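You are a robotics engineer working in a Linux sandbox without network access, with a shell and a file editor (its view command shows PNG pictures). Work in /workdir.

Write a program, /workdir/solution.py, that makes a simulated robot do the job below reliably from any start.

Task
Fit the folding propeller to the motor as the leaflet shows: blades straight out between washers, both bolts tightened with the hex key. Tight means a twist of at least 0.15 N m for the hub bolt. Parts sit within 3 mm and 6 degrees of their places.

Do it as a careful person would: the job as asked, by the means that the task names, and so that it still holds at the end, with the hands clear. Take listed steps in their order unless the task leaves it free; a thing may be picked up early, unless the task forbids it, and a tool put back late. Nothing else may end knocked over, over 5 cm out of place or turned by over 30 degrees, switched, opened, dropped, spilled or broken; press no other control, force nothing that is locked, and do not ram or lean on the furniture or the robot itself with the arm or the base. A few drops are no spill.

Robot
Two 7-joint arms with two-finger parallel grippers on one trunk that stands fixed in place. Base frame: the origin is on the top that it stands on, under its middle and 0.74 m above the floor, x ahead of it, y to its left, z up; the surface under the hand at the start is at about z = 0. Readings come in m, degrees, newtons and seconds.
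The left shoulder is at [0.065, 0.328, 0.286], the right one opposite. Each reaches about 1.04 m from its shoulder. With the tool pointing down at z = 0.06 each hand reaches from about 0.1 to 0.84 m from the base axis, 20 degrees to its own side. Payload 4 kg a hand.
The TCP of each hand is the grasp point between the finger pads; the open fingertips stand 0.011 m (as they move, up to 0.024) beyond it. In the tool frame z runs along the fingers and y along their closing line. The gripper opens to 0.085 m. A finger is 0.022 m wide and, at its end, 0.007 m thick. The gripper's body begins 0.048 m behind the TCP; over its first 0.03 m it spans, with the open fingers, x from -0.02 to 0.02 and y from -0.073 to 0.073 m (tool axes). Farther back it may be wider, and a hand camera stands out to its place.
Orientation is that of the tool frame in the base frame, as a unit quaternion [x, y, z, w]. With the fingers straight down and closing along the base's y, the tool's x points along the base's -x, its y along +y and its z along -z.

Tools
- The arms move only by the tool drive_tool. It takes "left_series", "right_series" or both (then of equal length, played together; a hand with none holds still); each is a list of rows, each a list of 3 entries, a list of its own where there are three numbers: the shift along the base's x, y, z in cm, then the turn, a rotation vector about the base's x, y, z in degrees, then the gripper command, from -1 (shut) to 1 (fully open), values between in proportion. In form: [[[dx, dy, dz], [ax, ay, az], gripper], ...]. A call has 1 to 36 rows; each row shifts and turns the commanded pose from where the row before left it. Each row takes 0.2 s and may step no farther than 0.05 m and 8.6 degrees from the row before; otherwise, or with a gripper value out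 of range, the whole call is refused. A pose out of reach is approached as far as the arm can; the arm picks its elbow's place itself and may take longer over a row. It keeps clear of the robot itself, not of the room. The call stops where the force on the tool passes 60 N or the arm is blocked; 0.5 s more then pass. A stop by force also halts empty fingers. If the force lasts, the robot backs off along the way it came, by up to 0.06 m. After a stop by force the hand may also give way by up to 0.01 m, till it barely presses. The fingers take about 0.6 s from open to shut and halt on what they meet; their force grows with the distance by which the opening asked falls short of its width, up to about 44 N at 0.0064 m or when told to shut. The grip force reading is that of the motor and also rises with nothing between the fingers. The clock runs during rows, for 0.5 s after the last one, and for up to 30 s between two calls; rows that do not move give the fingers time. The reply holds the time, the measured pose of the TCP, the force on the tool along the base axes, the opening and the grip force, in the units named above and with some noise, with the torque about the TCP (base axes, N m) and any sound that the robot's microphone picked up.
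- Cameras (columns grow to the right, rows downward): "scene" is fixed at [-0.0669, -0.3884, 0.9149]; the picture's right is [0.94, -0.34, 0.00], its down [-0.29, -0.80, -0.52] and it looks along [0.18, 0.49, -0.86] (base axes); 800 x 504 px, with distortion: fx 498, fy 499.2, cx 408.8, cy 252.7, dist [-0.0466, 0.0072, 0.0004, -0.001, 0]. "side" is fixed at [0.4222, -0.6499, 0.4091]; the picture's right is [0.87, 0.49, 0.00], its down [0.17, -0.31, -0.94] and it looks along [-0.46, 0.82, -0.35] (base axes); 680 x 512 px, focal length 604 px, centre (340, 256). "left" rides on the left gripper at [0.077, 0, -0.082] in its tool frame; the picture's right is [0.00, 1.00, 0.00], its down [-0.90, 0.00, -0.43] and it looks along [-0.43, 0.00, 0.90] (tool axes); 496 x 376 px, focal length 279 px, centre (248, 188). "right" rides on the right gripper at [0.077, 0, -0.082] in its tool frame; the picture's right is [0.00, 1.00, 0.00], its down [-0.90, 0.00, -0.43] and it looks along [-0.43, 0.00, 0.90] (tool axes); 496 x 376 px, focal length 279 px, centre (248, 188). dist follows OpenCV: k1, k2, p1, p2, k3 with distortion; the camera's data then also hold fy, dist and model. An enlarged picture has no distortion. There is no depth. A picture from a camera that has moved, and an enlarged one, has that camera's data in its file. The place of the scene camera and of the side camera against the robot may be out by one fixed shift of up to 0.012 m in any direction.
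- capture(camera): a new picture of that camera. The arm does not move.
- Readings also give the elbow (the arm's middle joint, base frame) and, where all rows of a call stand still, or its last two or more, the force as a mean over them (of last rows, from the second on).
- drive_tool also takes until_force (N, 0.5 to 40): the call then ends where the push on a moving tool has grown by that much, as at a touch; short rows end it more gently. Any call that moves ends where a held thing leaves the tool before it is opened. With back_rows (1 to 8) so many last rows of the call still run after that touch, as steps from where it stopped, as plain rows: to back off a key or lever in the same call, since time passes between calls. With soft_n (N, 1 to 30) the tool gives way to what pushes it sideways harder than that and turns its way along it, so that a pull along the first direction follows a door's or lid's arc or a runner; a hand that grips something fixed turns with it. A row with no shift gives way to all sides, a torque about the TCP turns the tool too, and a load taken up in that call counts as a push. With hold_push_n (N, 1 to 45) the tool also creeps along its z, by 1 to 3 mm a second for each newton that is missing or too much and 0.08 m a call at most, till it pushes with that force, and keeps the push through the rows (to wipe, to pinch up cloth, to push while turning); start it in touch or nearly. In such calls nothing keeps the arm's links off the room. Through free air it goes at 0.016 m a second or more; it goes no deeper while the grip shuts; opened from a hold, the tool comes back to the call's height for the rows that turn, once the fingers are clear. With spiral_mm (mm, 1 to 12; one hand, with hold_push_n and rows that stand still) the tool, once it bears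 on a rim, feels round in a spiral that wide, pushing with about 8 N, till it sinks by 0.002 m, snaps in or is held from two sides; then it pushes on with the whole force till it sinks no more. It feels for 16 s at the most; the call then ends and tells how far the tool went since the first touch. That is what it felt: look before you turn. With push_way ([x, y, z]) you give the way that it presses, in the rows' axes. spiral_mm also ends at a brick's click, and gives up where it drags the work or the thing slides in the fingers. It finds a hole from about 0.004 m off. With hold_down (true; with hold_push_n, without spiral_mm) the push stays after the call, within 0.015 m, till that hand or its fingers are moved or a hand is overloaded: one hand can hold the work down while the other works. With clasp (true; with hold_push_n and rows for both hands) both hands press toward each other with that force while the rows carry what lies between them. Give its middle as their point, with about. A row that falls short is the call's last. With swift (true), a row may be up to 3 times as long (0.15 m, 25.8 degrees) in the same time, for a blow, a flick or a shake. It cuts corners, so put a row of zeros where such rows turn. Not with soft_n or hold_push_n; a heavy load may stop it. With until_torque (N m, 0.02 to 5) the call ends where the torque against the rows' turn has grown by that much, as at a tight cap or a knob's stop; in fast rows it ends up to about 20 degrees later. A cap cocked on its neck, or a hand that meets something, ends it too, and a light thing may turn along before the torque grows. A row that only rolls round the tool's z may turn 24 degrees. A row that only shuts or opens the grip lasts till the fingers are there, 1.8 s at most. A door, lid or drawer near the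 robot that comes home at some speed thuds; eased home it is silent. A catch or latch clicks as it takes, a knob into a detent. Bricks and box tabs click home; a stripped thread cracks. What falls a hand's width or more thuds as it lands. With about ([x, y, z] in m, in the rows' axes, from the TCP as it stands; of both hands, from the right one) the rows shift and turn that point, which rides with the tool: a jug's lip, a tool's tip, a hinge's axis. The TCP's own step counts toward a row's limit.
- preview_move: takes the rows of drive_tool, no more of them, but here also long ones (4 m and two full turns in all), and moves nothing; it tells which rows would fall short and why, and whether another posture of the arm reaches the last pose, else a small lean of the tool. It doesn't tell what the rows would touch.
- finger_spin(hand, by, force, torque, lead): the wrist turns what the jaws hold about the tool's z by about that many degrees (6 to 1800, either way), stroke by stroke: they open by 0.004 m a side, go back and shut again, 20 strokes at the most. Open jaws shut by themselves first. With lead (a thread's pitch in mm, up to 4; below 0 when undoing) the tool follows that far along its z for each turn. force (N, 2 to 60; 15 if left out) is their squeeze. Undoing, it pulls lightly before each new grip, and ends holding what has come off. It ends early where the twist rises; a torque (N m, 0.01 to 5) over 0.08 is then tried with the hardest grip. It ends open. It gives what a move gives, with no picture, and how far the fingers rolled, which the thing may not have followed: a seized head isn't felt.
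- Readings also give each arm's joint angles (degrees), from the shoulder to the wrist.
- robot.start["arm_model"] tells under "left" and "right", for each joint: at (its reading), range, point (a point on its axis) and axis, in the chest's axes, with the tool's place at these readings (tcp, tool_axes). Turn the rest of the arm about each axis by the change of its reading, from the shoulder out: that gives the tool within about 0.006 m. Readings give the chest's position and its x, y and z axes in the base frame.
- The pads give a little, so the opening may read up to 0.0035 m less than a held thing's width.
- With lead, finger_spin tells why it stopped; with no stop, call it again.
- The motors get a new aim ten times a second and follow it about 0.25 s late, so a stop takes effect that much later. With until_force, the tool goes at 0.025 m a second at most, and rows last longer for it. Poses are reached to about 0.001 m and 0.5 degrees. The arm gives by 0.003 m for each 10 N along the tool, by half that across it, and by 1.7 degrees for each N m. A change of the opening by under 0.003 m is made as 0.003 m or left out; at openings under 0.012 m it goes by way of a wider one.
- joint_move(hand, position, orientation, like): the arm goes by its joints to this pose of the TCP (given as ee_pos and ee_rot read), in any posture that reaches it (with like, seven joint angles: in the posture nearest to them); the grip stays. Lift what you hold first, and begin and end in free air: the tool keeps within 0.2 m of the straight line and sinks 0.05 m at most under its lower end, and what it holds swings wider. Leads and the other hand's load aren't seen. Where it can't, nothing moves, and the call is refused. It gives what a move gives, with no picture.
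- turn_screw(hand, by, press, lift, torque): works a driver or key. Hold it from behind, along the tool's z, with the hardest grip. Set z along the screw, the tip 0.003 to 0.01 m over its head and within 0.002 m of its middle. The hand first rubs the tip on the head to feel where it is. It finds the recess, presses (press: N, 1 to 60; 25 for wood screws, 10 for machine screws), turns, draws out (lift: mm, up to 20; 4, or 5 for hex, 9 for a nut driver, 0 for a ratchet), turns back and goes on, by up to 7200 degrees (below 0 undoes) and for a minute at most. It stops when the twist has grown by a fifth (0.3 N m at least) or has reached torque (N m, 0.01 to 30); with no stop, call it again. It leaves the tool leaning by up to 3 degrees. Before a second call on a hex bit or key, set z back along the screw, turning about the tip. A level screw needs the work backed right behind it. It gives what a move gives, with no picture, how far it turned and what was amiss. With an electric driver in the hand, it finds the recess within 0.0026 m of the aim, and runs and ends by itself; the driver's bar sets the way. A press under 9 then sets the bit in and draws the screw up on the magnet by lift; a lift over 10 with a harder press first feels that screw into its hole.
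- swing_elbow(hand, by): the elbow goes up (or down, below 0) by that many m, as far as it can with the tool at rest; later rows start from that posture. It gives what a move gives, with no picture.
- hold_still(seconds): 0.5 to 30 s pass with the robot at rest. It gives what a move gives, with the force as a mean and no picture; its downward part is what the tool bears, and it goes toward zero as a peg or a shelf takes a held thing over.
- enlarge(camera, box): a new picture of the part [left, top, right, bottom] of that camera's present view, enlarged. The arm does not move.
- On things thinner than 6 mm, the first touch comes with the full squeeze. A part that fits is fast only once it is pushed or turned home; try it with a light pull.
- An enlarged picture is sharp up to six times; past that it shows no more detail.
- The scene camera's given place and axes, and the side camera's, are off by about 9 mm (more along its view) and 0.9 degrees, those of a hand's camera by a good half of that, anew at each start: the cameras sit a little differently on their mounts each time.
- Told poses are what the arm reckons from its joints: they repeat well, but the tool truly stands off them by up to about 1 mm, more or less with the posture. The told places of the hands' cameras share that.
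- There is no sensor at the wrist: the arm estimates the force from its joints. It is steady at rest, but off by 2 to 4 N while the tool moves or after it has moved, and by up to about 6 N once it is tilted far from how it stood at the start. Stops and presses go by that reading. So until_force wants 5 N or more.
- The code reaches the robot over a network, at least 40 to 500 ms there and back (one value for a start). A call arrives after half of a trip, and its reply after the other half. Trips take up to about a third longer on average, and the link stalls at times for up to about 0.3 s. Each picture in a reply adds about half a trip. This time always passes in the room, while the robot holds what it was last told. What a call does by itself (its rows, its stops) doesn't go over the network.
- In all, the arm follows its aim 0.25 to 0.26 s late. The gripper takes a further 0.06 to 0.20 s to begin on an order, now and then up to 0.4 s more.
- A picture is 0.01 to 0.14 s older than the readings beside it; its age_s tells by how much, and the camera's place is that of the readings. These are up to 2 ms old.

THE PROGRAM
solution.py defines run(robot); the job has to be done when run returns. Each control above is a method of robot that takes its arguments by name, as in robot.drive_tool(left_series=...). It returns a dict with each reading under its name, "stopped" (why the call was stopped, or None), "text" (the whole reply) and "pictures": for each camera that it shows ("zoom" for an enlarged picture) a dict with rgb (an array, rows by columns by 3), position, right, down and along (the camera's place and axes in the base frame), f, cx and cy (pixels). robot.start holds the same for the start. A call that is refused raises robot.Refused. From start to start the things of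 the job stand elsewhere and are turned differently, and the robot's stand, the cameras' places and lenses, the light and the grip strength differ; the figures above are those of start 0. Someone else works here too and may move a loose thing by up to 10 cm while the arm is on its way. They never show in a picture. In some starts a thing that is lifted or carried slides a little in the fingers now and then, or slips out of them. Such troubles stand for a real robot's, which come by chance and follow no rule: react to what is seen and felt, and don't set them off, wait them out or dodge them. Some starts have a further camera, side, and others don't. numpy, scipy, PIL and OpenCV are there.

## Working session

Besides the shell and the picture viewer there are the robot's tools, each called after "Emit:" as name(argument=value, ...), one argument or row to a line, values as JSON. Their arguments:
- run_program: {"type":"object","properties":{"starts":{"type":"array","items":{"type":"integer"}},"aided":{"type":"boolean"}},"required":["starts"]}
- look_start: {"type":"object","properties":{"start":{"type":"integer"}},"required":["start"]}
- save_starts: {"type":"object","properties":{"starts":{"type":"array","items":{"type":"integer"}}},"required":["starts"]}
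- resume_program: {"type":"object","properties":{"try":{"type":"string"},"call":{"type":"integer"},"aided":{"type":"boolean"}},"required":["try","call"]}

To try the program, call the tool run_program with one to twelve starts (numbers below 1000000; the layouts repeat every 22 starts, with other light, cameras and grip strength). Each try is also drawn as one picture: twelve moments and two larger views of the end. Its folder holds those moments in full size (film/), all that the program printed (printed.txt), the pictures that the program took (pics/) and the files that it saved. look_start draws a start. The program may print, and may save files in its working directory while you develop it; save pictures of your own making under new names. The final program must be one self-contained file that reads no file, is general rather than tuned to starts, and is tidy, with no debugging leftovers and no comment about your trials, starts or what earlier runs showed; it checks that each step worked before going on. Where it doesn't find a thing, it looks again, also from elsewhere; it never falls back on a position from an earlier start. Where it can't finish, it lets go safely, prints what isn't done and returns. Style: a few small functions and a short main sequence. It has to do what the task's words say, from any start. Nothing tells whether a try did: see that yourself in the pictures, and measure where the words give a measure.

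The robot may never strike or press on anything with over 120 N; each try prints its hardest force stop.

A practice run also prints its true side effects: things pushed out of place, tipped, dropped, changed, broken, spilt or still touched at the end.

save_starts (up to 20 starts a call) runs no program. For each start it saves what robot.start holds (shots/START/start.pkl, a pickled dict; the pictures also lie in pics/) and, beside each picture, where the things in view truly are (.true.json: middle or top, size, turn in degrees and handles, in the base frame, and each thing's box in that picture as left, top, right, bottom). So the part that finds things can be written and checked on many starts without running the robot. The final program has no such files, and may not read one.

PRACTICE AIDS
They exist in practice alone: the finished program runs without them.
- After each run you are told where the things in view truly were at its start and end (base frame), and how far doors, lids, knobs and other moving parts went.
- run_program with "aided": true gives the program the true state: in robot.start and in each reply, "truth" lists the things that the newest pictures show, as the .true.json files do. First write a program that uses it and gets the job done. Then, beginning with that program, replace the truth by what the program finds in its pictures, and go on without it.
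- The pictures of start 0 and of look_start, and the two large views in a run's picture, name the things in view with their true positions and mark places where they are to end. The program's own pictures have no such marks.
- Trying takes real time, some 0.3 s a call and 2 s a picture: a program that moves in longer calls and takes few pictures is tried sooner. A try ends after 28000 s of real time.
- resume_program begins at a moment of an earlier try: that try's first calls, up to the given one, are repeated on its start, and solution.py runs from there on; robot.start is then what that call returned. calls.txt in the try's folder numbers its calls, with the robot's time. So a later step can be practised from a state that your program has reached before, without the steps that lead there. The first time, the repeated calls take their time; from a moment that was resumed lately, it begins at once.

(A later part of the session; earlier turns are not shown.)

View /tmp/a.png

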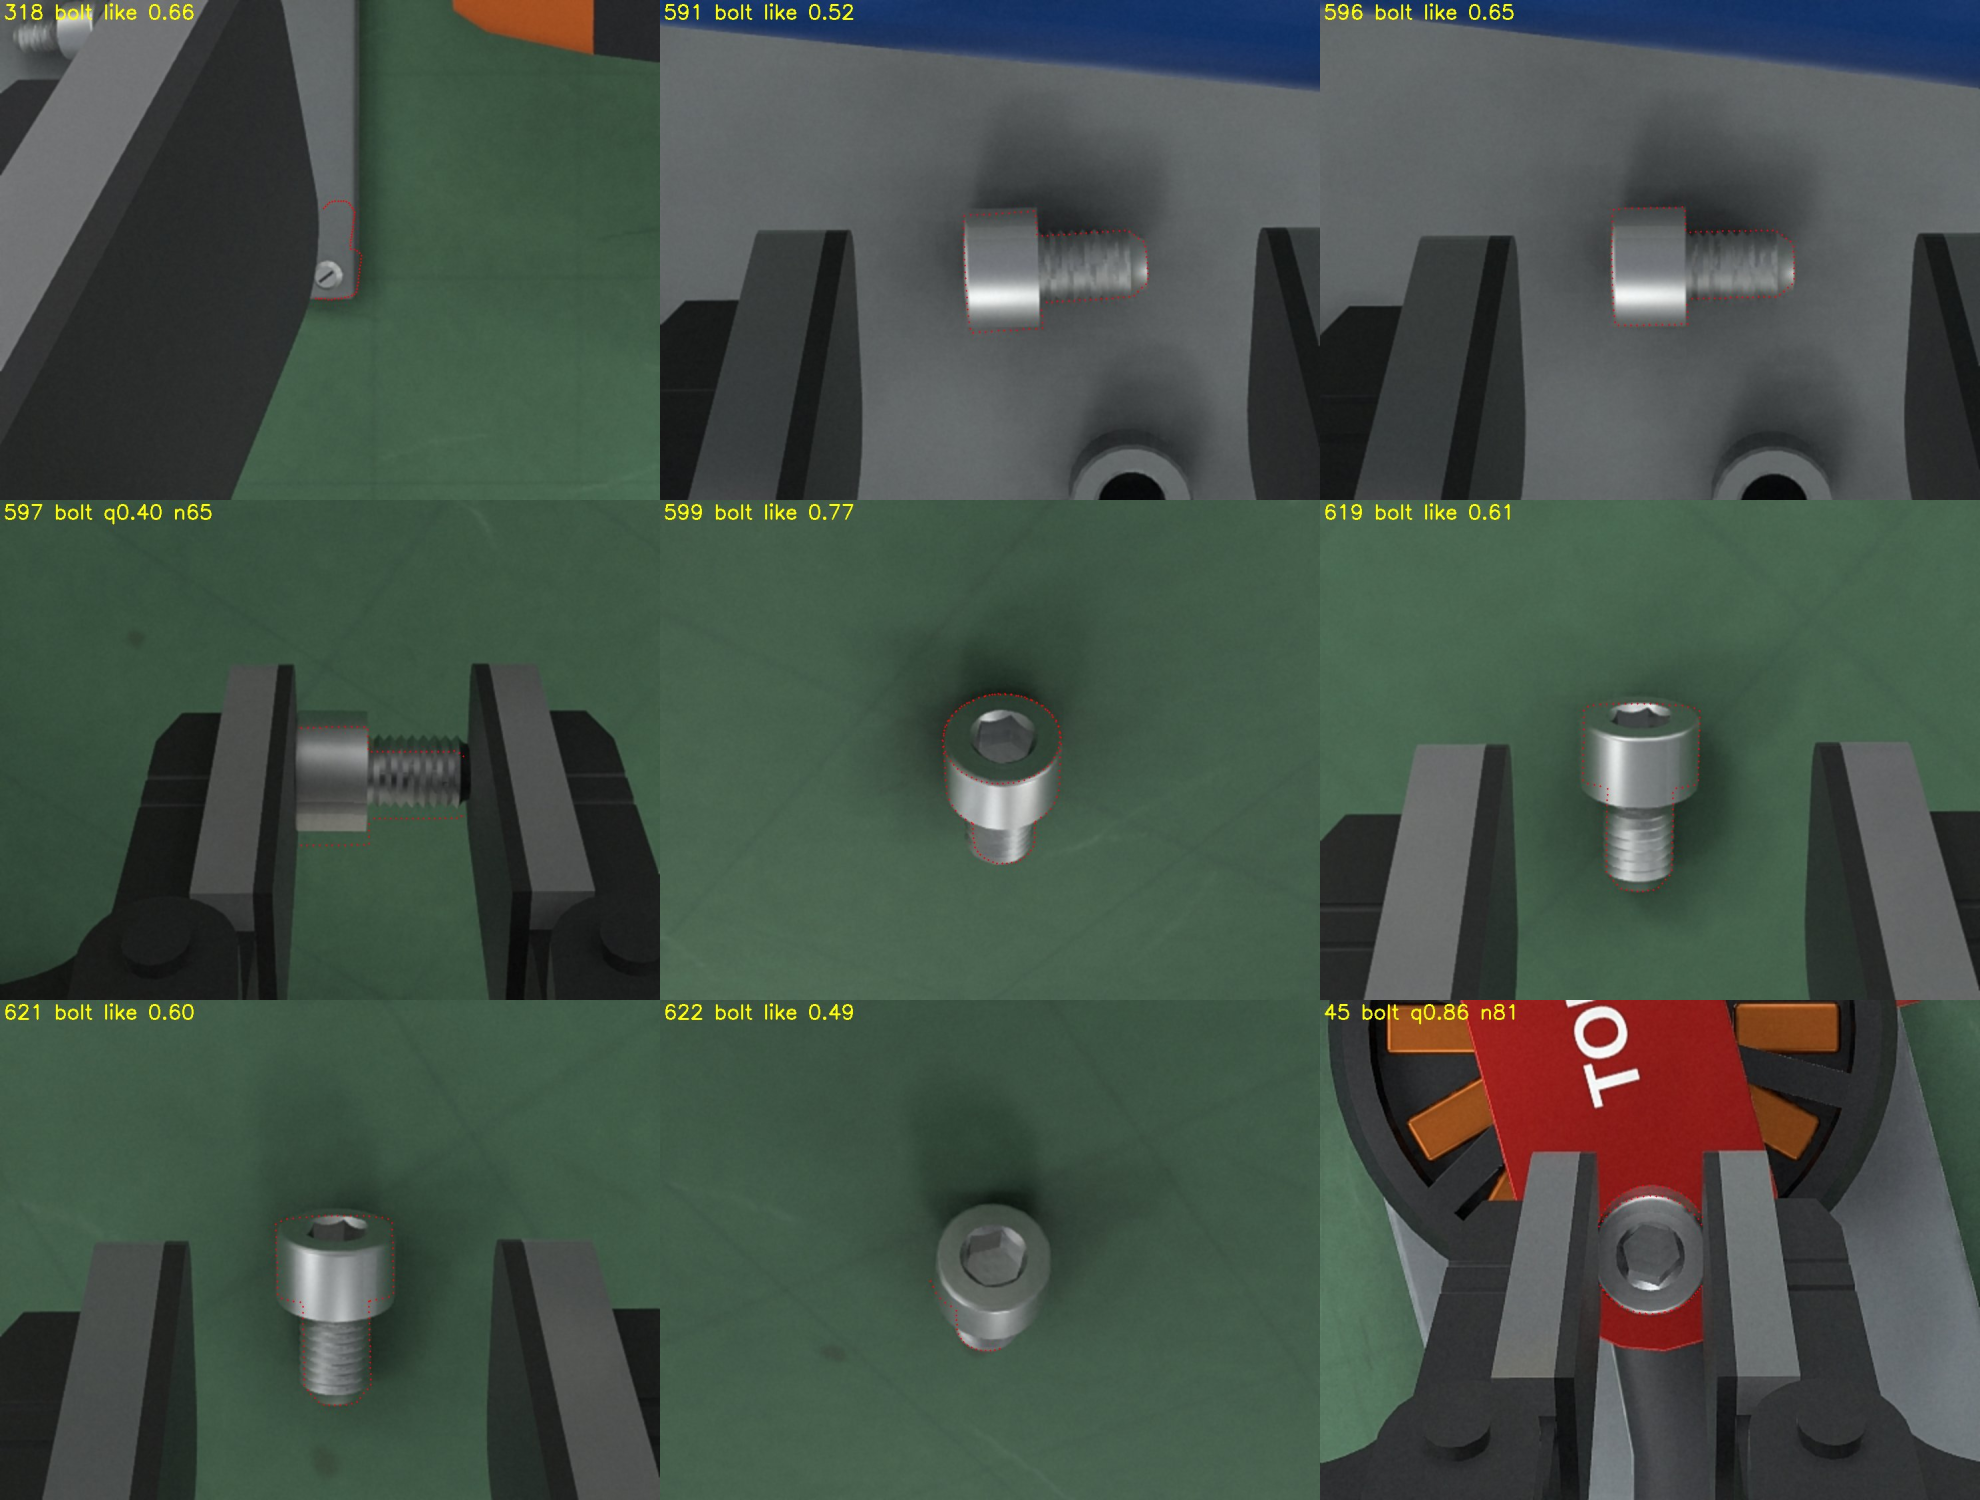

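```bash
cd /workdir; ls; ls dev dev/src; wc -l dev/src/*.py; cat dev/build.py; cat dev/full.py
```

```text
dev
pics
runs
shots
solution.py
start0
dev:
__pycache__
b1.py
b2.py
b3.py
build.py
c1.py
c2.py
c3.py
c4.py
c5.py
c6.py
c7.py
c8.py
c9.py
cal8.npy
calL.npy
calR.npy
dbg.py
fake.py
fit.py
full.py
g1.py
kin.py
lib.py
m1.py
m2.py
motors.pkl
ov.py
p1.py
p2.py
p3.py
p4.py
p5.py
p6.py
r1.py
r2.py
s1.py
s2.py
s3.py
s4.py
s5.py
s6.py
s7.py
sol.py
src
src_bak1
tr.py

dev/src:
a_geometry.py
b_shapes.py
c_pictures.py
d_arms.py
e_room.py
f_planning.py
g_finding.py
h_handling.py
i_key.py
j_main.py
  145 dev/src/a_geometry.py
  146 dev/src/b_shapes.py
  181 dev/src/c_pictures.py
  202 dev/src/d_arms.py
  128 dev/src/e_room.py
  216 dev/src/f_planning.py
  170 dev/src/g_finding.py
  180 dev/src/h_handling.py
  123 dev/src/i_key.py
   47 dev/src/j_main.py
 1538 total
import glob
s=''.join(open(f).read() for f in sorted(glob.glob('/workdir/dev/src/*.py')))
open('/workdir/dev/sol.py','w').write(s.rstrip('\n')+'\n')
import sys,os; os.environ['OMP_NUM_THREADS']='1'; sys.path.insert(0,'/workdir/dev')
import sol,dbg,time; dbg.hook()
def run(robot):
    r=dbg.Counting(robot); sol.run(r); print('calls',r.n,'time',r.last['time'],'cpu %.0f'%time.process_time())
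```

```bash
cd /workdir/dev/src; cat a_geometry.py b_shapes.py c_pictures.py
```

```text
"""Fits the folding propeller to the motor and tightens both bolts with the hex key.

Lengths are in mm and angles in degrees. A pose is a 4 x 4 matrix in the base frame.
The sections: geometry, shapes, pictures, arms, room, planning, finding, handling, key work, main.
"""
from collections import namedtuple
from functools import cached_property, reduce
from itertools import islice, product

import cv2
import numpy as np
from numpy.linalg import inv, norm
from scipy.spatial import ConvexHull
from scipy.spatial.distance import cdist
from scipy.spatial.transform import Rotation

DICE = np.random.default_rng(1)


class Trouble(Exception):
    """A step did not work."""


class Lost(Trouble):
    """A thing is not where it was taken to be."""

    def __init__(self, thing):
        super().__init__(f"a {thing.shape.name} is lost")
        self.thing = thing


# ---------------------------------------------------------------- geometry

def pose(place=(0, 0, 0), turn=(0, 0, 0)):
    T = np.eye(4)
    T[:3, :3] = Rotation.from_rotvec(turn, degrees=True).as_matrix()
    T[:3, 3] = place
    return T


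def at(x=0.0, y=0.0, z=0.0, yaw=0.0):
    c, s = np.cos(np.radians(yaw)), np.sin(np.radians(yaw))
    return np.array([[c, -s, 0, x], [s, c, 0, y], [0, 0, 1, z], [0, 0, 0, 1.0]])


def put(T, points):
    return np.asarray(points, float) @ T[:3, :3].T + T[:3, 3]


def nudged(T, step):
    """T shifted by step[:3] and turned about its own origin by step[3:], in the base axes."""
    N = pose(turn=step[3:]) @ T
    N[:3, 3] = T[:3, 3] + step[:3]
    return N


def step_between(A, B):
    """The step that nudges pose A into pose B."""
    turn = Rotation.from_matrix(B[:3, :3] @ A[:3, :3].T).as_rotvec(degrees=True)
    return np.r_[B[:3, 3] - A[:3, 3], turn]


def distance(A, B):
    return norm(A[:3, 3] - B[:3, 3])


def heading(vector):
    return np.degrees(np.arctan2(vector[1], vector[0]))


def slant(T):
    """How far the pose's z axis is from straight up."""
    return np.degrees(np.arccos(np.clip(T[2, 2], -1, 1)))


def pointing_down(tilt):
    """The tool turned fingers down, the camera on the -x side and raised by the tilt."""
    return pose(turn=(0, 180 + tilt, 0))


def rotations(axis, angles):
    """Rotation matrices about one axis, for many angles."""
    x, y, z = axis
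    K, a = np.array([[0, -z, y], [z, 0, -x], [-y, x, 0]]), np.radians(angles)[:, None, None]
    return np.eye(3) + np.sin(a) * K + (1 - np.cos(a)) * (K @ K)


def circle(radius, z, x=0.0, y=0.0, corners=32):
    a = np.linspace(0, 2 * np.pi, corners, endpoint=False)
    return np.c_[x + radius * np.cos(a), y + radius * np.sin(a), np.full(corners, float(z))]


def oval(z):
    """The outline that the hub's bar and the clamp plate share."""
    rim = circle(17, z, corners=36) @ at(yaw=5)[:3, :3].T
    rim[:, 0] += POST * np.sign(rim[:, 0])
    return rim


def prism(rim, bottom):
    return np.vstack([rim, rim * (1, 1, 0) + (0, 0, bottom)])


def rod(radius, bottom, top, x=0.0, y=0.0):
    return prism(circle(radius, top, x, y), bottom)


def block(xs, ys, zs):
    return np.array(list(product(xs, ys, zs)), float)


def rounded(solid, radius):
    """A solid grown by a radius on all sides."""
    ways = np.array([way for way in product((-1, 0, 1), repeat=3) if any(way)])
    return (solid[:, None] + radius * ways / norm(ways, axis=1)[:, None]).reshape(-1, 3)


def skin(solid, spacing):
    """Points all over the surface of a convex solid."""
    points = []
    for a, b, c in solid[ConvexHull(solid).simplices]:
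        t = np.linspace(0, 1, int(2 * max(norm(b - a), norm(c - a), norm(c - b)) / spacing) + 2)
        u, v = (w.reshape(-1, 1) for w in np.meshgrid(t, t))
        points.append((a + u * (b - a) + v * (c - a))[(u + v)[:, 0] <= 1.0001])
    points = np.vstack(points)
    return points[np.unique(np.round(points / spacing), axis=0, return_index=True)[1]]


def bounds(solids, rounding=0.0):
    """Rows of middle, half size and corner radius of the box round each solid."""
    return np.array([[*(s.max(0) + s.min(0)) / 2, *np.ptp(s, axis=0) / 2, rounding] for s in solids])


def box_distance(points, boxes):
    """For each point, how far it is from the nearest of the boxes."""
    out = np.maximum(np.abs(points[:, None] - boxes[:, :3]) - boxes[:, 3:6], 0)
    return (np.sqrt((out * out).sum(2)) - boxes[:, 6]).min(1)


def beads(a, b, radius):
    """A row of balls (x, y, z, radius) from a to b."""
    count = int(norm(np.subtract(b, a)) / (0.45 * radius)) + 2
    return np.c_[np.linspace(a, b, count), np.full(count, float(radius))]


# ---------------------------------------------------------------- shapes

POST = 27.0         # from the motor's axis to each post
REST = 177.0        # from the motor's axis to each blade rest
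BAR_TOP, POST_TOP, RIG_TOP = 52.0, 70.3, 9.0
TRAY_TOP, SLEEVE_TOP, TUBE_TOP = 5.0, 12.5, 45.0
WASHER_THICK, ROOT_THICK, PLATE_THICK = 2.5, 10.0, 8.0
SHANK, BOLT_LONG, PITCH = 12.0, 20.0, 1.25
KEY_LONG = 122.0
PEGS = [at(x, y, 15.0) for x in (-103, -150) for y in (-25, 25)]     # in the tray's frame
SLEEVES = [at(-60, y, TRAY_TOP) for y in (-25, 25)]


class Shape:
    """A rigid thing, as convex solids, and the edges and colours by which a picture shows it.

    rims: closed edges, each with 1 if it is brighter inside, -1 if darker, 0 if either.
    outlined: the solids whose silhouette counts as an edge too, each with the same kind of number.
    paint: pairs of a colour and points that show it. A search begins from the first colour.
    spins: the turns about z that leave the thing looking the same.
    """

    def __init__(self, name, solids=(), rims=(), outlined=(), paint=(), spins=(0,), spacing=3.0):
        self.name, self.solids, self.rims, self.outlined = name, solids, rims, outlined
        self.paint, self.spins = paint, spins
        self.boxes = bounds(solids) if solids else None
        self.points = np.vstack([skin(s, spacing) for s in solids]) if solids else None

    def placed(self, T):
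        return [put(T, s) for s in self.solids]


def blade_solids():
    """The root ring, then the airfoil between stations of x, half chord, half thickness, twist and height."""
    stations = [(13, 10.7, 3, 0, 6), (35, 12.1, 2.7, 7, 6), (60, 20, 2.5, 17, 6.3), (90, 22, 2.2, 15, 6),
                (130, 20, 1.9, 11, 5.3), (170, 16.6, 1.5, 8, 4.6), (207, 12.2, 1.2, 4, 4.2),
                (227.5, 8, 1, 3, 4), (234.5, 3.3, 0.8, 3, 4)]
    cuts = [put(pose((x, 0, z), (twist, 0, 0)), circle(1, 0, corners=12)[:, ::-1] * (0, chord, thick))
            for x, chord, thick, twist, z in stations]
    return [rod(16, 0, ROOT_THICK)] + [np.vstack(pair) for pair in zip(cuts, cuts[1:])]


def rig_solids():
    """The base plate, the motor with its bar and posts, and the blade rests with their lips."""
    motor = [block((-199.5, 199.5), (-51.7, 51.7), (RIG_TOP - 1, RIG_TOP)), rod(46, RIG_TOP, 42),
             block((-8, 8), (-54, 54), (RIG_TOP, 30))]
    bar = [prism(oval(BAR_TOP), 42)] + [rod(6.5, BAR_TOP, POST_TOP, x) for x in (-POST, POST)]
    rests = [block((x - 8, x + 8), (-26, 26), (RIG_TOP, 54)) for x in (-REST, REST)]
    lips = [block((x - 8, x + 8), (y - 2, y + 2), (54, 60)) for x in (-REST, REST) for y in (-24, 24)]
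    return motor + bar + rests + lips


def tray_solids():
    """The base plate, the key's tube, the washers' pegs and the bolts' sleeves."""
    pegs = [rod(6.5, TRAY_TOP, 18, *T[:2, 3]) for T in PEGS]
    sleeves = [rod(6.5, TRAY_TOP, SLEEVE_TOP, *T[:2, 3]) for T in SLEEVES]
    return [block((-180, 30), (-51.8, 51.8), (TRAY_TOP - 1, TRAY_TOP)), rod(6.5, TRAY_TOP, TUBE_TOP)] + pegs + sleeves


def frame(xs, ys, z):
    return block(xs, ys, (z,))[[0, 1, 3, 2]]


def leaflet_face(heights, ys):
    return np.array([(0.7 * z, y, z) for z in heights for y in ys], float)


ROUND = tuple(range(0, 360, 15))
BOLT_SOLIDS = [rod(6.5, SHANK, BOLT_LONG), np.vstack([rod(3.7, 1.8, SHANK), circle(2.2, 0)])]
KEY_SOLIDS = [rounded(block((-35, 35), (-4, 4), (KEY_LONG - 13, KEY_LONG - 5)), 5), rod(3.2, 0, KEY_LONG - 18)]
ALONG = np.linspace(-1, 1, 9)

WASHER = Shape("washer", [rod(15, 0, WASHER_THICK)], spins=ROUND,
               rims=[(circle(15, WASHER_THICK), 1), (circle(7, WASHER_THICK), -1)],
               paint=[("light", circle(11, WASHER_THICK)), ("shade", circle(18, 0))])
BLADE = Shape("blade", blade_solids(), outlined=[(solid, 0) for solid in blade_solids()[1:]], spacing=4,
              rims=[(circle(6.9, ROOT_THICK), 0), (circle(16, ROOT_THICK), 0)],
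              paint=[("orange", block((209, 216, 223), (-4, 4), (5,))), ("dark", circle(11, ROOT_THICK, corners=8)),
                     ("dark", block(120 + 75 * ALONG, (-9, 0, 9), (6,)))])
PLATE = Shape("clamp plate", [prism(oval(PLATE_THICK), 0)], spins=(0, 180),
              rims=[(oval(PLATE_THICK), 0)] + [(circle(4.3, PLATE_THICK, x), 0) for x in (-POST, POST)],
              paint=[("red", block(34 * ALONG, (-10, 10), (PLATE_THICK,))), ("red", block((-39, 39), (-3, 3), (PLATE_THICK,)))])
BOLT = Shape("bolt", BOLT_SOLIDS, outlined=[(solid, 1) for solid in BOLT_SOLIDS], spins=ROUND, spacing=2,
             rims=[(circle(6.45, BOLT_LONG), 0)],
             paint=[("light", np.vstack([block((0,), (-4, 0, 4), (14, 16, 18)), block((0,), (-2, 0, 2), (3, 6, 9))])),
                    ("shade", np.vstack([block((0,), (-8.5, 8.5), (13, 16, 19)), block((0,), (-6, 6), (3, 6, 9))]))])
KEY = Shape("hex key", KEY_SOLIDS, outlined=[(solid, 0) for solid in KEY_SOLIDS], spins=(0, 180),
            paint=[("blue", block(35 * ALONG, (-4, 4), (KEY_LONG - 3,)))])
RIG = Shape("motor", rig_solids(), spacing=4,
            rims=[(frame((-199.5, 199.5), (-51.7, 51.7), RIG_TOP), 0), (oval(BAR_TOP), 1)],
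            paint=[("yellow", block((x - 4, x + 4), 20 * ALONG, (54,))) for x in (-REST, REST)])
TRAY = Shape("tray", tray_solids(), rims=[(frame((-180, 30), (-51.8, 51.8), TRAY_TOP), 0)],
             paint=[("blue", block((-3, 3), (-3, 3), (TRAY_TOP + KEY_LONG - 3,))),
                    ("grey", block(-95 + 75 * ALONG, (-44, 0, 44), (TRAY_TOP,))),
                    ("green", block(-95 + 75 * ALONG, (-58, 58), (0,))),
                    ("grey", block((-176,), 8 * ALONG, (TRAY_TOP,))), ("green", block((-186,), 8 * ALONG, (0,)))])
LEAFLET = Shape("leaflet", [np.vstack([leaflet_face((0, 265), (-210, 210)), block((185,), (-210, 210), (0,))])], spacing=20,
                paint=[("grey", leaflet_face((3, 10, 25, 50), np.linspace(-206, 206, 22))),
                       ("grey", leaflet_face((4, 10, 20, 40, 70, 100), (-206, -190, 190, 206))),
                       ("green", block((-4, -12, -30), np.linspace(-206, 206, 22), (0,))),
                       ("green", block((-2, 3), (-260, -230, -214, 214, 230, 260), (0,)))])

COUNT = {RIG: 1, TRAY: 1, KEY: 1, LEAFLET: 1, BLADE: 2, PLATE: 1, WASHER: 4, BOLT: 2}
MARKS = {       # what shows, from close by, where the seats on a thing are
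    PLATE: PLATE,
    RIG: Shape("posts", rims=[(circle(4.7, POST_TOP, x), -1) for x in (-POST, POST)]),
    TRAY: Shape("bores", rims=[(circle(3.7, SLEEVE_TOP, *T[:2, 3]), -1) for T in SLEEVES] + [(circle(4.7, TUBE_TOP), -1)])}


def finger_reach(gap):
    """How far the fingertips stand beyond the TCP."""
    return np.interp(gap, (0, 21, 30, 42.4, 64.5, 85.3), (24, 24, 23.5, 22.3, 18, 11))


def finger_solids(gap):
    """Pads, finger backs and lower links, in the tool's frame."""
    g, tip = gap / 2, finger_reach(gap)
    sizes = [(11, 6.5, 38, 0), (8, 13, 45, 6), (14, 31, 62, 39)]
    return [block((-x, x), (side * g, side * (g + thick)), (tip - back, tip - front))
            for x, thick, back, front in sizes for side in (-1, 1)]


def hand_boxes(gap):
    """The whole hand up to the wrist, in the tool's frame."""
    tip, wide = finger_reach(gap), 61 + 0.14 * gap
    waist = (gap / 2 + 31 + wide) / 2
    body = [block((-19, 19), (-waist, waist), (tip - 76, tip - 60)), block((-8, 8), (-wide, wide), (-92, tip - 74)),
            block((-19, 19), (-42, 42), (-100, -48)), block((-53, -30), (-16, 16), (-120, -81)),
            block((37, 97), (-14, 14), (-118, -82)), block((30, 79), (-44, 44), (-168, -134))]
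    tubes = [(0, 0, -195, 0, 0, 65, 38), (0, 0, -295, 0, 0, 15, 46)]
    return np.vstack([bounds(finger_solids(gap) + body), tubes])


def pad_marks(gap):
    """The light flanks of both pads, as the hand's camera sees them."""
    tip = finger_reach(gap) - 3.8
    flanks = [block((11,), (s * (gap / 2 + 1.37), s * (gap / 2 + 6.38)), (tip - 33.8, tip)) for s in (-1, 1)]
    return Shape("fingers", rims=[(flank[[0, 1, 3, 2]], 0) for flank in flanks])


MAST = np.vstack([beads((0, 0, -10), (0, 0, 15), 50), beads((0, 0, 50), (0, 0, 80), 42),
                  beads((-110, -18, 100), (55, -18, 100), 15), beads((-110, 18, 100), (55, 18, 100), 15),
                  beads((-10, 0, 110), (-170, 0, 730), 23), beads((-170, 0, 730), (-170, 0, 850), 25),
                  beads((-130, -60, 880), (-130, 60, 880), 90)])


# ---------------------------------------------------------------- pictures

Fit = namedtuple("Fit", "pose quality seen")    # quality: share of the edges in view that were found
HUES = {"red": (-14, 10, 0.55), "orange": (11, 33, 0.5), "yellow": (37, 60, 0.5), "green": (100, 160, 0.17),
        "blue": (205, 235, 0.45)}       # from, to, least saturation


class View:
    """One picture with the pose of its camera (x right, y down, z along the view)."""

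    def __init__(self, picture, camera):
        self.rgb, self.camera = np.asarray(picture["rgb"]), camera
        self.focal, self.centre = picture["f"], np.array([picture["cx"], picture["cy"]]) - 0.5
        self.size = np.array(self.rgb.shape[1::-1])
        self.smooth = cv2.GaussianBlur(np.sqrt(self.rgb.astype(np.float32) * 255), (0, 0), 0.9)
        self.hand = []      # solids of the robot that stand in the way

    @cached_property
    def colours(self):
        """For each colour, the pixels that show it."""
        hue, strength, value = cv2.split(cv2.cvtColor(cv2.blur(self.rgb, (2, 2)) / np.float32(255), cv2.COLOR_RGB2HSV))
        found = {name: ((hue - low) % 360 < high - low) & (strength > least) for name, (low, high, least) in HUES.items()}
        dark = value < 0.75 * np.median(value[found["green"]] if found["green"].any() else value)
        found.update(dark=dark & (strength < 0.25) & ~found["green"], grey=~dark & (strength < 0.17))
        return {name: pixels.astype(np.float32) for name, pixels in found.items()}

    def project(self, points):
        p = (points - self.camera[:3, 3]) @ self.camera[:3, :3]
        return p[..., :2] / np.maximum(p[..., 2:], 5) * self.focal + self.centre

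    def ground(self, pixel, z):
        """The point at height z that a pixel shows."""
        ray = self.camera[:3, :3] @ np.r_[(pixel - self.centre) / self.focal, 1]
        return self.camera[:3, 3] + ray * (z - self.camera[2, 3]) / ray[2]

    def scale(self, point):
        """Pixels for each mm at a point."""
        return self.focal / max(5, (point - self.camera[:3, 3]) @ self.camera[:3, 2])

    def sample(self, image, pixels):
        pixels = pixels.astype(np.float32)
        return cv2.remap(image, pixels[..., 0], pixels[..., 1], cv2.INTER_LINEAR, borderMode=cv2.BORDER_REPLICATE)

    def brightness(self, points):
        return self.sample(self.smooth, self.project(points)[None])[0].mean(1)

    def cover(self, solids, rim=3):
        """For each pixel, the top height of the solids that it shows, with a rim round them."""
        mask = np.zeros(self.rgb.shape[:2], np.float32)
        for solid in sorted(solids, key=lambda s: s[:, 2].max()):
            outline = cv2.convexHull(self.project(solid).clip(-9999, 9999).astype(np.int32))
            cv2.fillConvexPoly(mask, outline, max(solid[:, 2].max(), 0.1))
        return cv2.dilate(mask, np.ones((2 * rim + 1,) * 2, np.uint8))

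    def shows(self, points, mask):
        """Which points are in the picture and not under something in the mask."""
        pixels = self.project(points)
        inside = ((pixels > 3) & (pixels < self.size - 4)).all(-1)
        column, row = np.moveaxis(np.where(inside[..., None], pixels, 0).astype(int), -1, 0)
        return inside & (mask[row, column] <= np.maximum(points[..., 2], 0))


def along_loop(view, T, loop, polarity):
    """Rows of point, outward direction in the picture and polarity, every few pixels round a loop."""
    pixels = view.project(put(T, loop)).clip(-3000, 3000)
    sides = np.roll(pixels, -1, 0) - pixels
    lengths = norm(sides, axis=1) + 1e-9
    ends = np.cumsum(lengths)
    marks = np.arange(0.5, ends[-1], np.clip(ends[-1] / 60, 2, 5))
    i = np.searchsorted(ends, marks)
    share = 1 - (ends[i] - marks) / lengths[i]
    points = loop[i] + share[:, None] * (np.roll(loop, -1, 0)[i] - loop[i])
    way = np.sign(np.sum(pixels[:, 0] * sides[:, 1] - pixels[:, 1] * sides[:, 0]))
    return np.c_[points, way * sides[i, ::-1] * (1, -1) / lengths[i, None], np.full(len(i), polarity)]


def model_edges(view, shape, T, mask):
    """The edges of a shape at pose T that the view should show."""
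    facing = not shape.solids or T[:3, 2] @ (view.camera[:3, 3] - T[:3, 3]) > 0.25 * distance(view.camera, T)
    rows = [along_loop(view, T, loop, polarity) for loop, polarity in shape.rims if facing]
    hulls = [view.project(put(T, solid)).astype(np.float32) for solid, _ in shape.outlined]
    whole = view.cover(shape.placed(T), 0) if hulls else None
    for (solid, polarity), pixels in zip(shape.outlined, hulls):
        edge = along_loop(view, T, solid[cv2.convexHull(pixels, returnPoints=False)[:, 0]], polarity)
        if len(edge):
            beyond = view.project(put(T, edge[:, :3])) + 3 * edge[:, 3:5]
            rows.append(edge[view.sample(whole, beyond[None])[0] == 0])
    rows = np.vstack(rows + [np.zeros((0, 6))])
    return rows[view.shows(put(T, rows[:, :3]), mask)]


def contrast(change, polarity):
    """Edge strength from the colour change outward, counting only the right sense."""
    return norm(change, axis=-1) * (polarity * change.sum(-1) <= 0)


def nearest_edges(view, pixels, rows, span):
    """For each model point, the offset to the likeliest edge within span pixels, and its strength."""
    steps = np.arange(-span - 1.5, span + 1.6, 0.5)
    profile = view.sample(view.smooth, pixels[:, None] + steps[:, None] * rows[:, None, 3:5])
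    power = contrast(profile[:, 4:] - profile[:, :-4], rows[:, 5:]) / 2
    left, middle, right, steps = power[:, :-2], power[:, 1:-1], power[:, 2:], steps[3:-3]
    peak = (middle >= left) & (middle > right)
    best = np.argmax(peak * np.sqrt(middle) * np.exp(-0.5 * (steps / span) ** 2), 1)
    a, b, c, is_peak = (v[np.arange(len(best)), best] for v in (left, middle, right, peak))
    return steps[best] + 0.25 * (a - c) / np.minimum(a - 2 * b + c, -1e-6), b * is_peak


def slide(view, shape, T, mask, reach):
    """Slides a shape over the picture by up to reach mm. Gives its best score and pose."""
    rows = model_edges(view, shape, T, mask)
    if len(rows) < 12:
        return 0.0, T
    rows = rows[::len(rows) // 90 + 1]
    middle = put(T, rows[:, :3]).mean(0)
    span = reach * view.scale(middle)
    stride = max(1.0, span / 16)
    steps = np.arange(-int(span / stride), int(span / stride) + 1) * stride
    shifts = np.array(list(product(steps, steps)))
    pixels, across = view.project(put(T, rows[:, :3])) + shifts[:, None], rows[:, 3:5] * max(1.2, 0.75 * stride)
    change = view.sample(view.smooth, pixels + across) - view.sample(view.smooth, pixels - across)
    power = contrast(change, rows[:, 5])
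    scores = (power / (power + 25)).mean(1) * (1 - 0.15 * (norm(shifts, axis=1) / max(span, 1)) ** 2)
    best = np.argmax(scores)
    ray = middle - view.camera[:3, 3]
    sideways = view.camera[:3, :2] @ shifts[best] / view.scale(middle)
    if ray[2] < -0.5 * norm(ray):
        sideways -= ray * sideways[2] / ray[2]
    return scores[best], at(*sideways) @ T


def refine(view, shape, T, mask, doubt, spans=(6, 3, 2)):
    """Pulls a pose onto the picture's edges. doubt: its uncertainty, as a step of six numbers."""
    step, stiffness = np.zeros(6), np.diag(1 / np.square(doubt))
    for span in (*spans, None):
        rows = model_edges(view, shape, nudged(T, step), mask)
        if len(rows) < 12:
            return Fit(T, 0.0, len(rows))

        def offsets(s):
            return (view.project(put(nudged(T, s), rows[:, :3])) * rows[:, 3:5]).sum(1)

        found, power = nearest_edges(view, view.project(put(nudged(T, step), rows[:, :3])), rows, span or 3)
        if span is None:
            return Fit(nudged(T, step), np.mean((abs(found) < 1.3) & (power > 2.5)), len(rows))
        wanted = offsets(step) + found
        for _ in range(5):
            error = offsets(step) - wanted
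            slope = np.stack([(offsets(step + d) - wanted - error) / 0.01 for d in 0.01 * np.eye(6)], 1)
            weight = power / (power + 6) / (1 + (error / (0.25 * span)) ** 2) * min(1, 60 / len(rows)) * 2
            step = step - np.linalg.solve(slope.T * weight @ slope + stiffness,
                                          slope.T * weight @ error + stiffness @ step)


def match(view, shape, guesses, reach, doubt, hidden=()):
    """The best fit of a shape within reach mm of any of the guessed poses."""
    mask = view.cover([*view.hand, *hidden])
    trials = sorted((slide(view, shape, T, mask, reach) for T in guesses), key=lambda trial: -trial[0])
    return max((refine(view, shape, T, mask, doubt) for _, T in trials[:3]), key=lambda fit: fit.quality)


def agreement(views, shape, poses):
    """For each of many poses, how well the colours in the views agree with the shape's paint."""
    shares, masks = [], [view.cover(view.hand, 5) for view in views]
    for colour, marks in shape.paint:
        points = marks @ poses[:, :3, :3].transpose(0, 2, 1) + poses[:, None, :3, 3]
        seen = np.array([view.shows(points, mask) for view, mask in zip(views, masks)])
        right = np.array([view.sample(view.colours[colour], view.project(points)) for view in views])
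        shares.append((seen * right).sum((0, 2)) / np.maximum(seen.sum((0, 2)), 0.5 * len(marks)))
    return np.mean(shares, 0)


def best_painted(views, shape, poses, spread):
    """The pose near any of the given ones that agrees best with the colours, after its agreement."""
    for scale in spread * np.array([1, 0.5, 0.25, 0.1]):
        best = np.array(poses)[np.argsort(agreement(views, shape, np.array(poses)))[-20:]]
        poses = [T @ at(*DICE.normal(0, scale, 4) * (1, 1, 0, 0.3)) for T in best for _ in range(20)] + list(best)
    scores = agreement(views, shape, np.array(poses))
    return scores.max(), poses[np.argmax(scores)]
```

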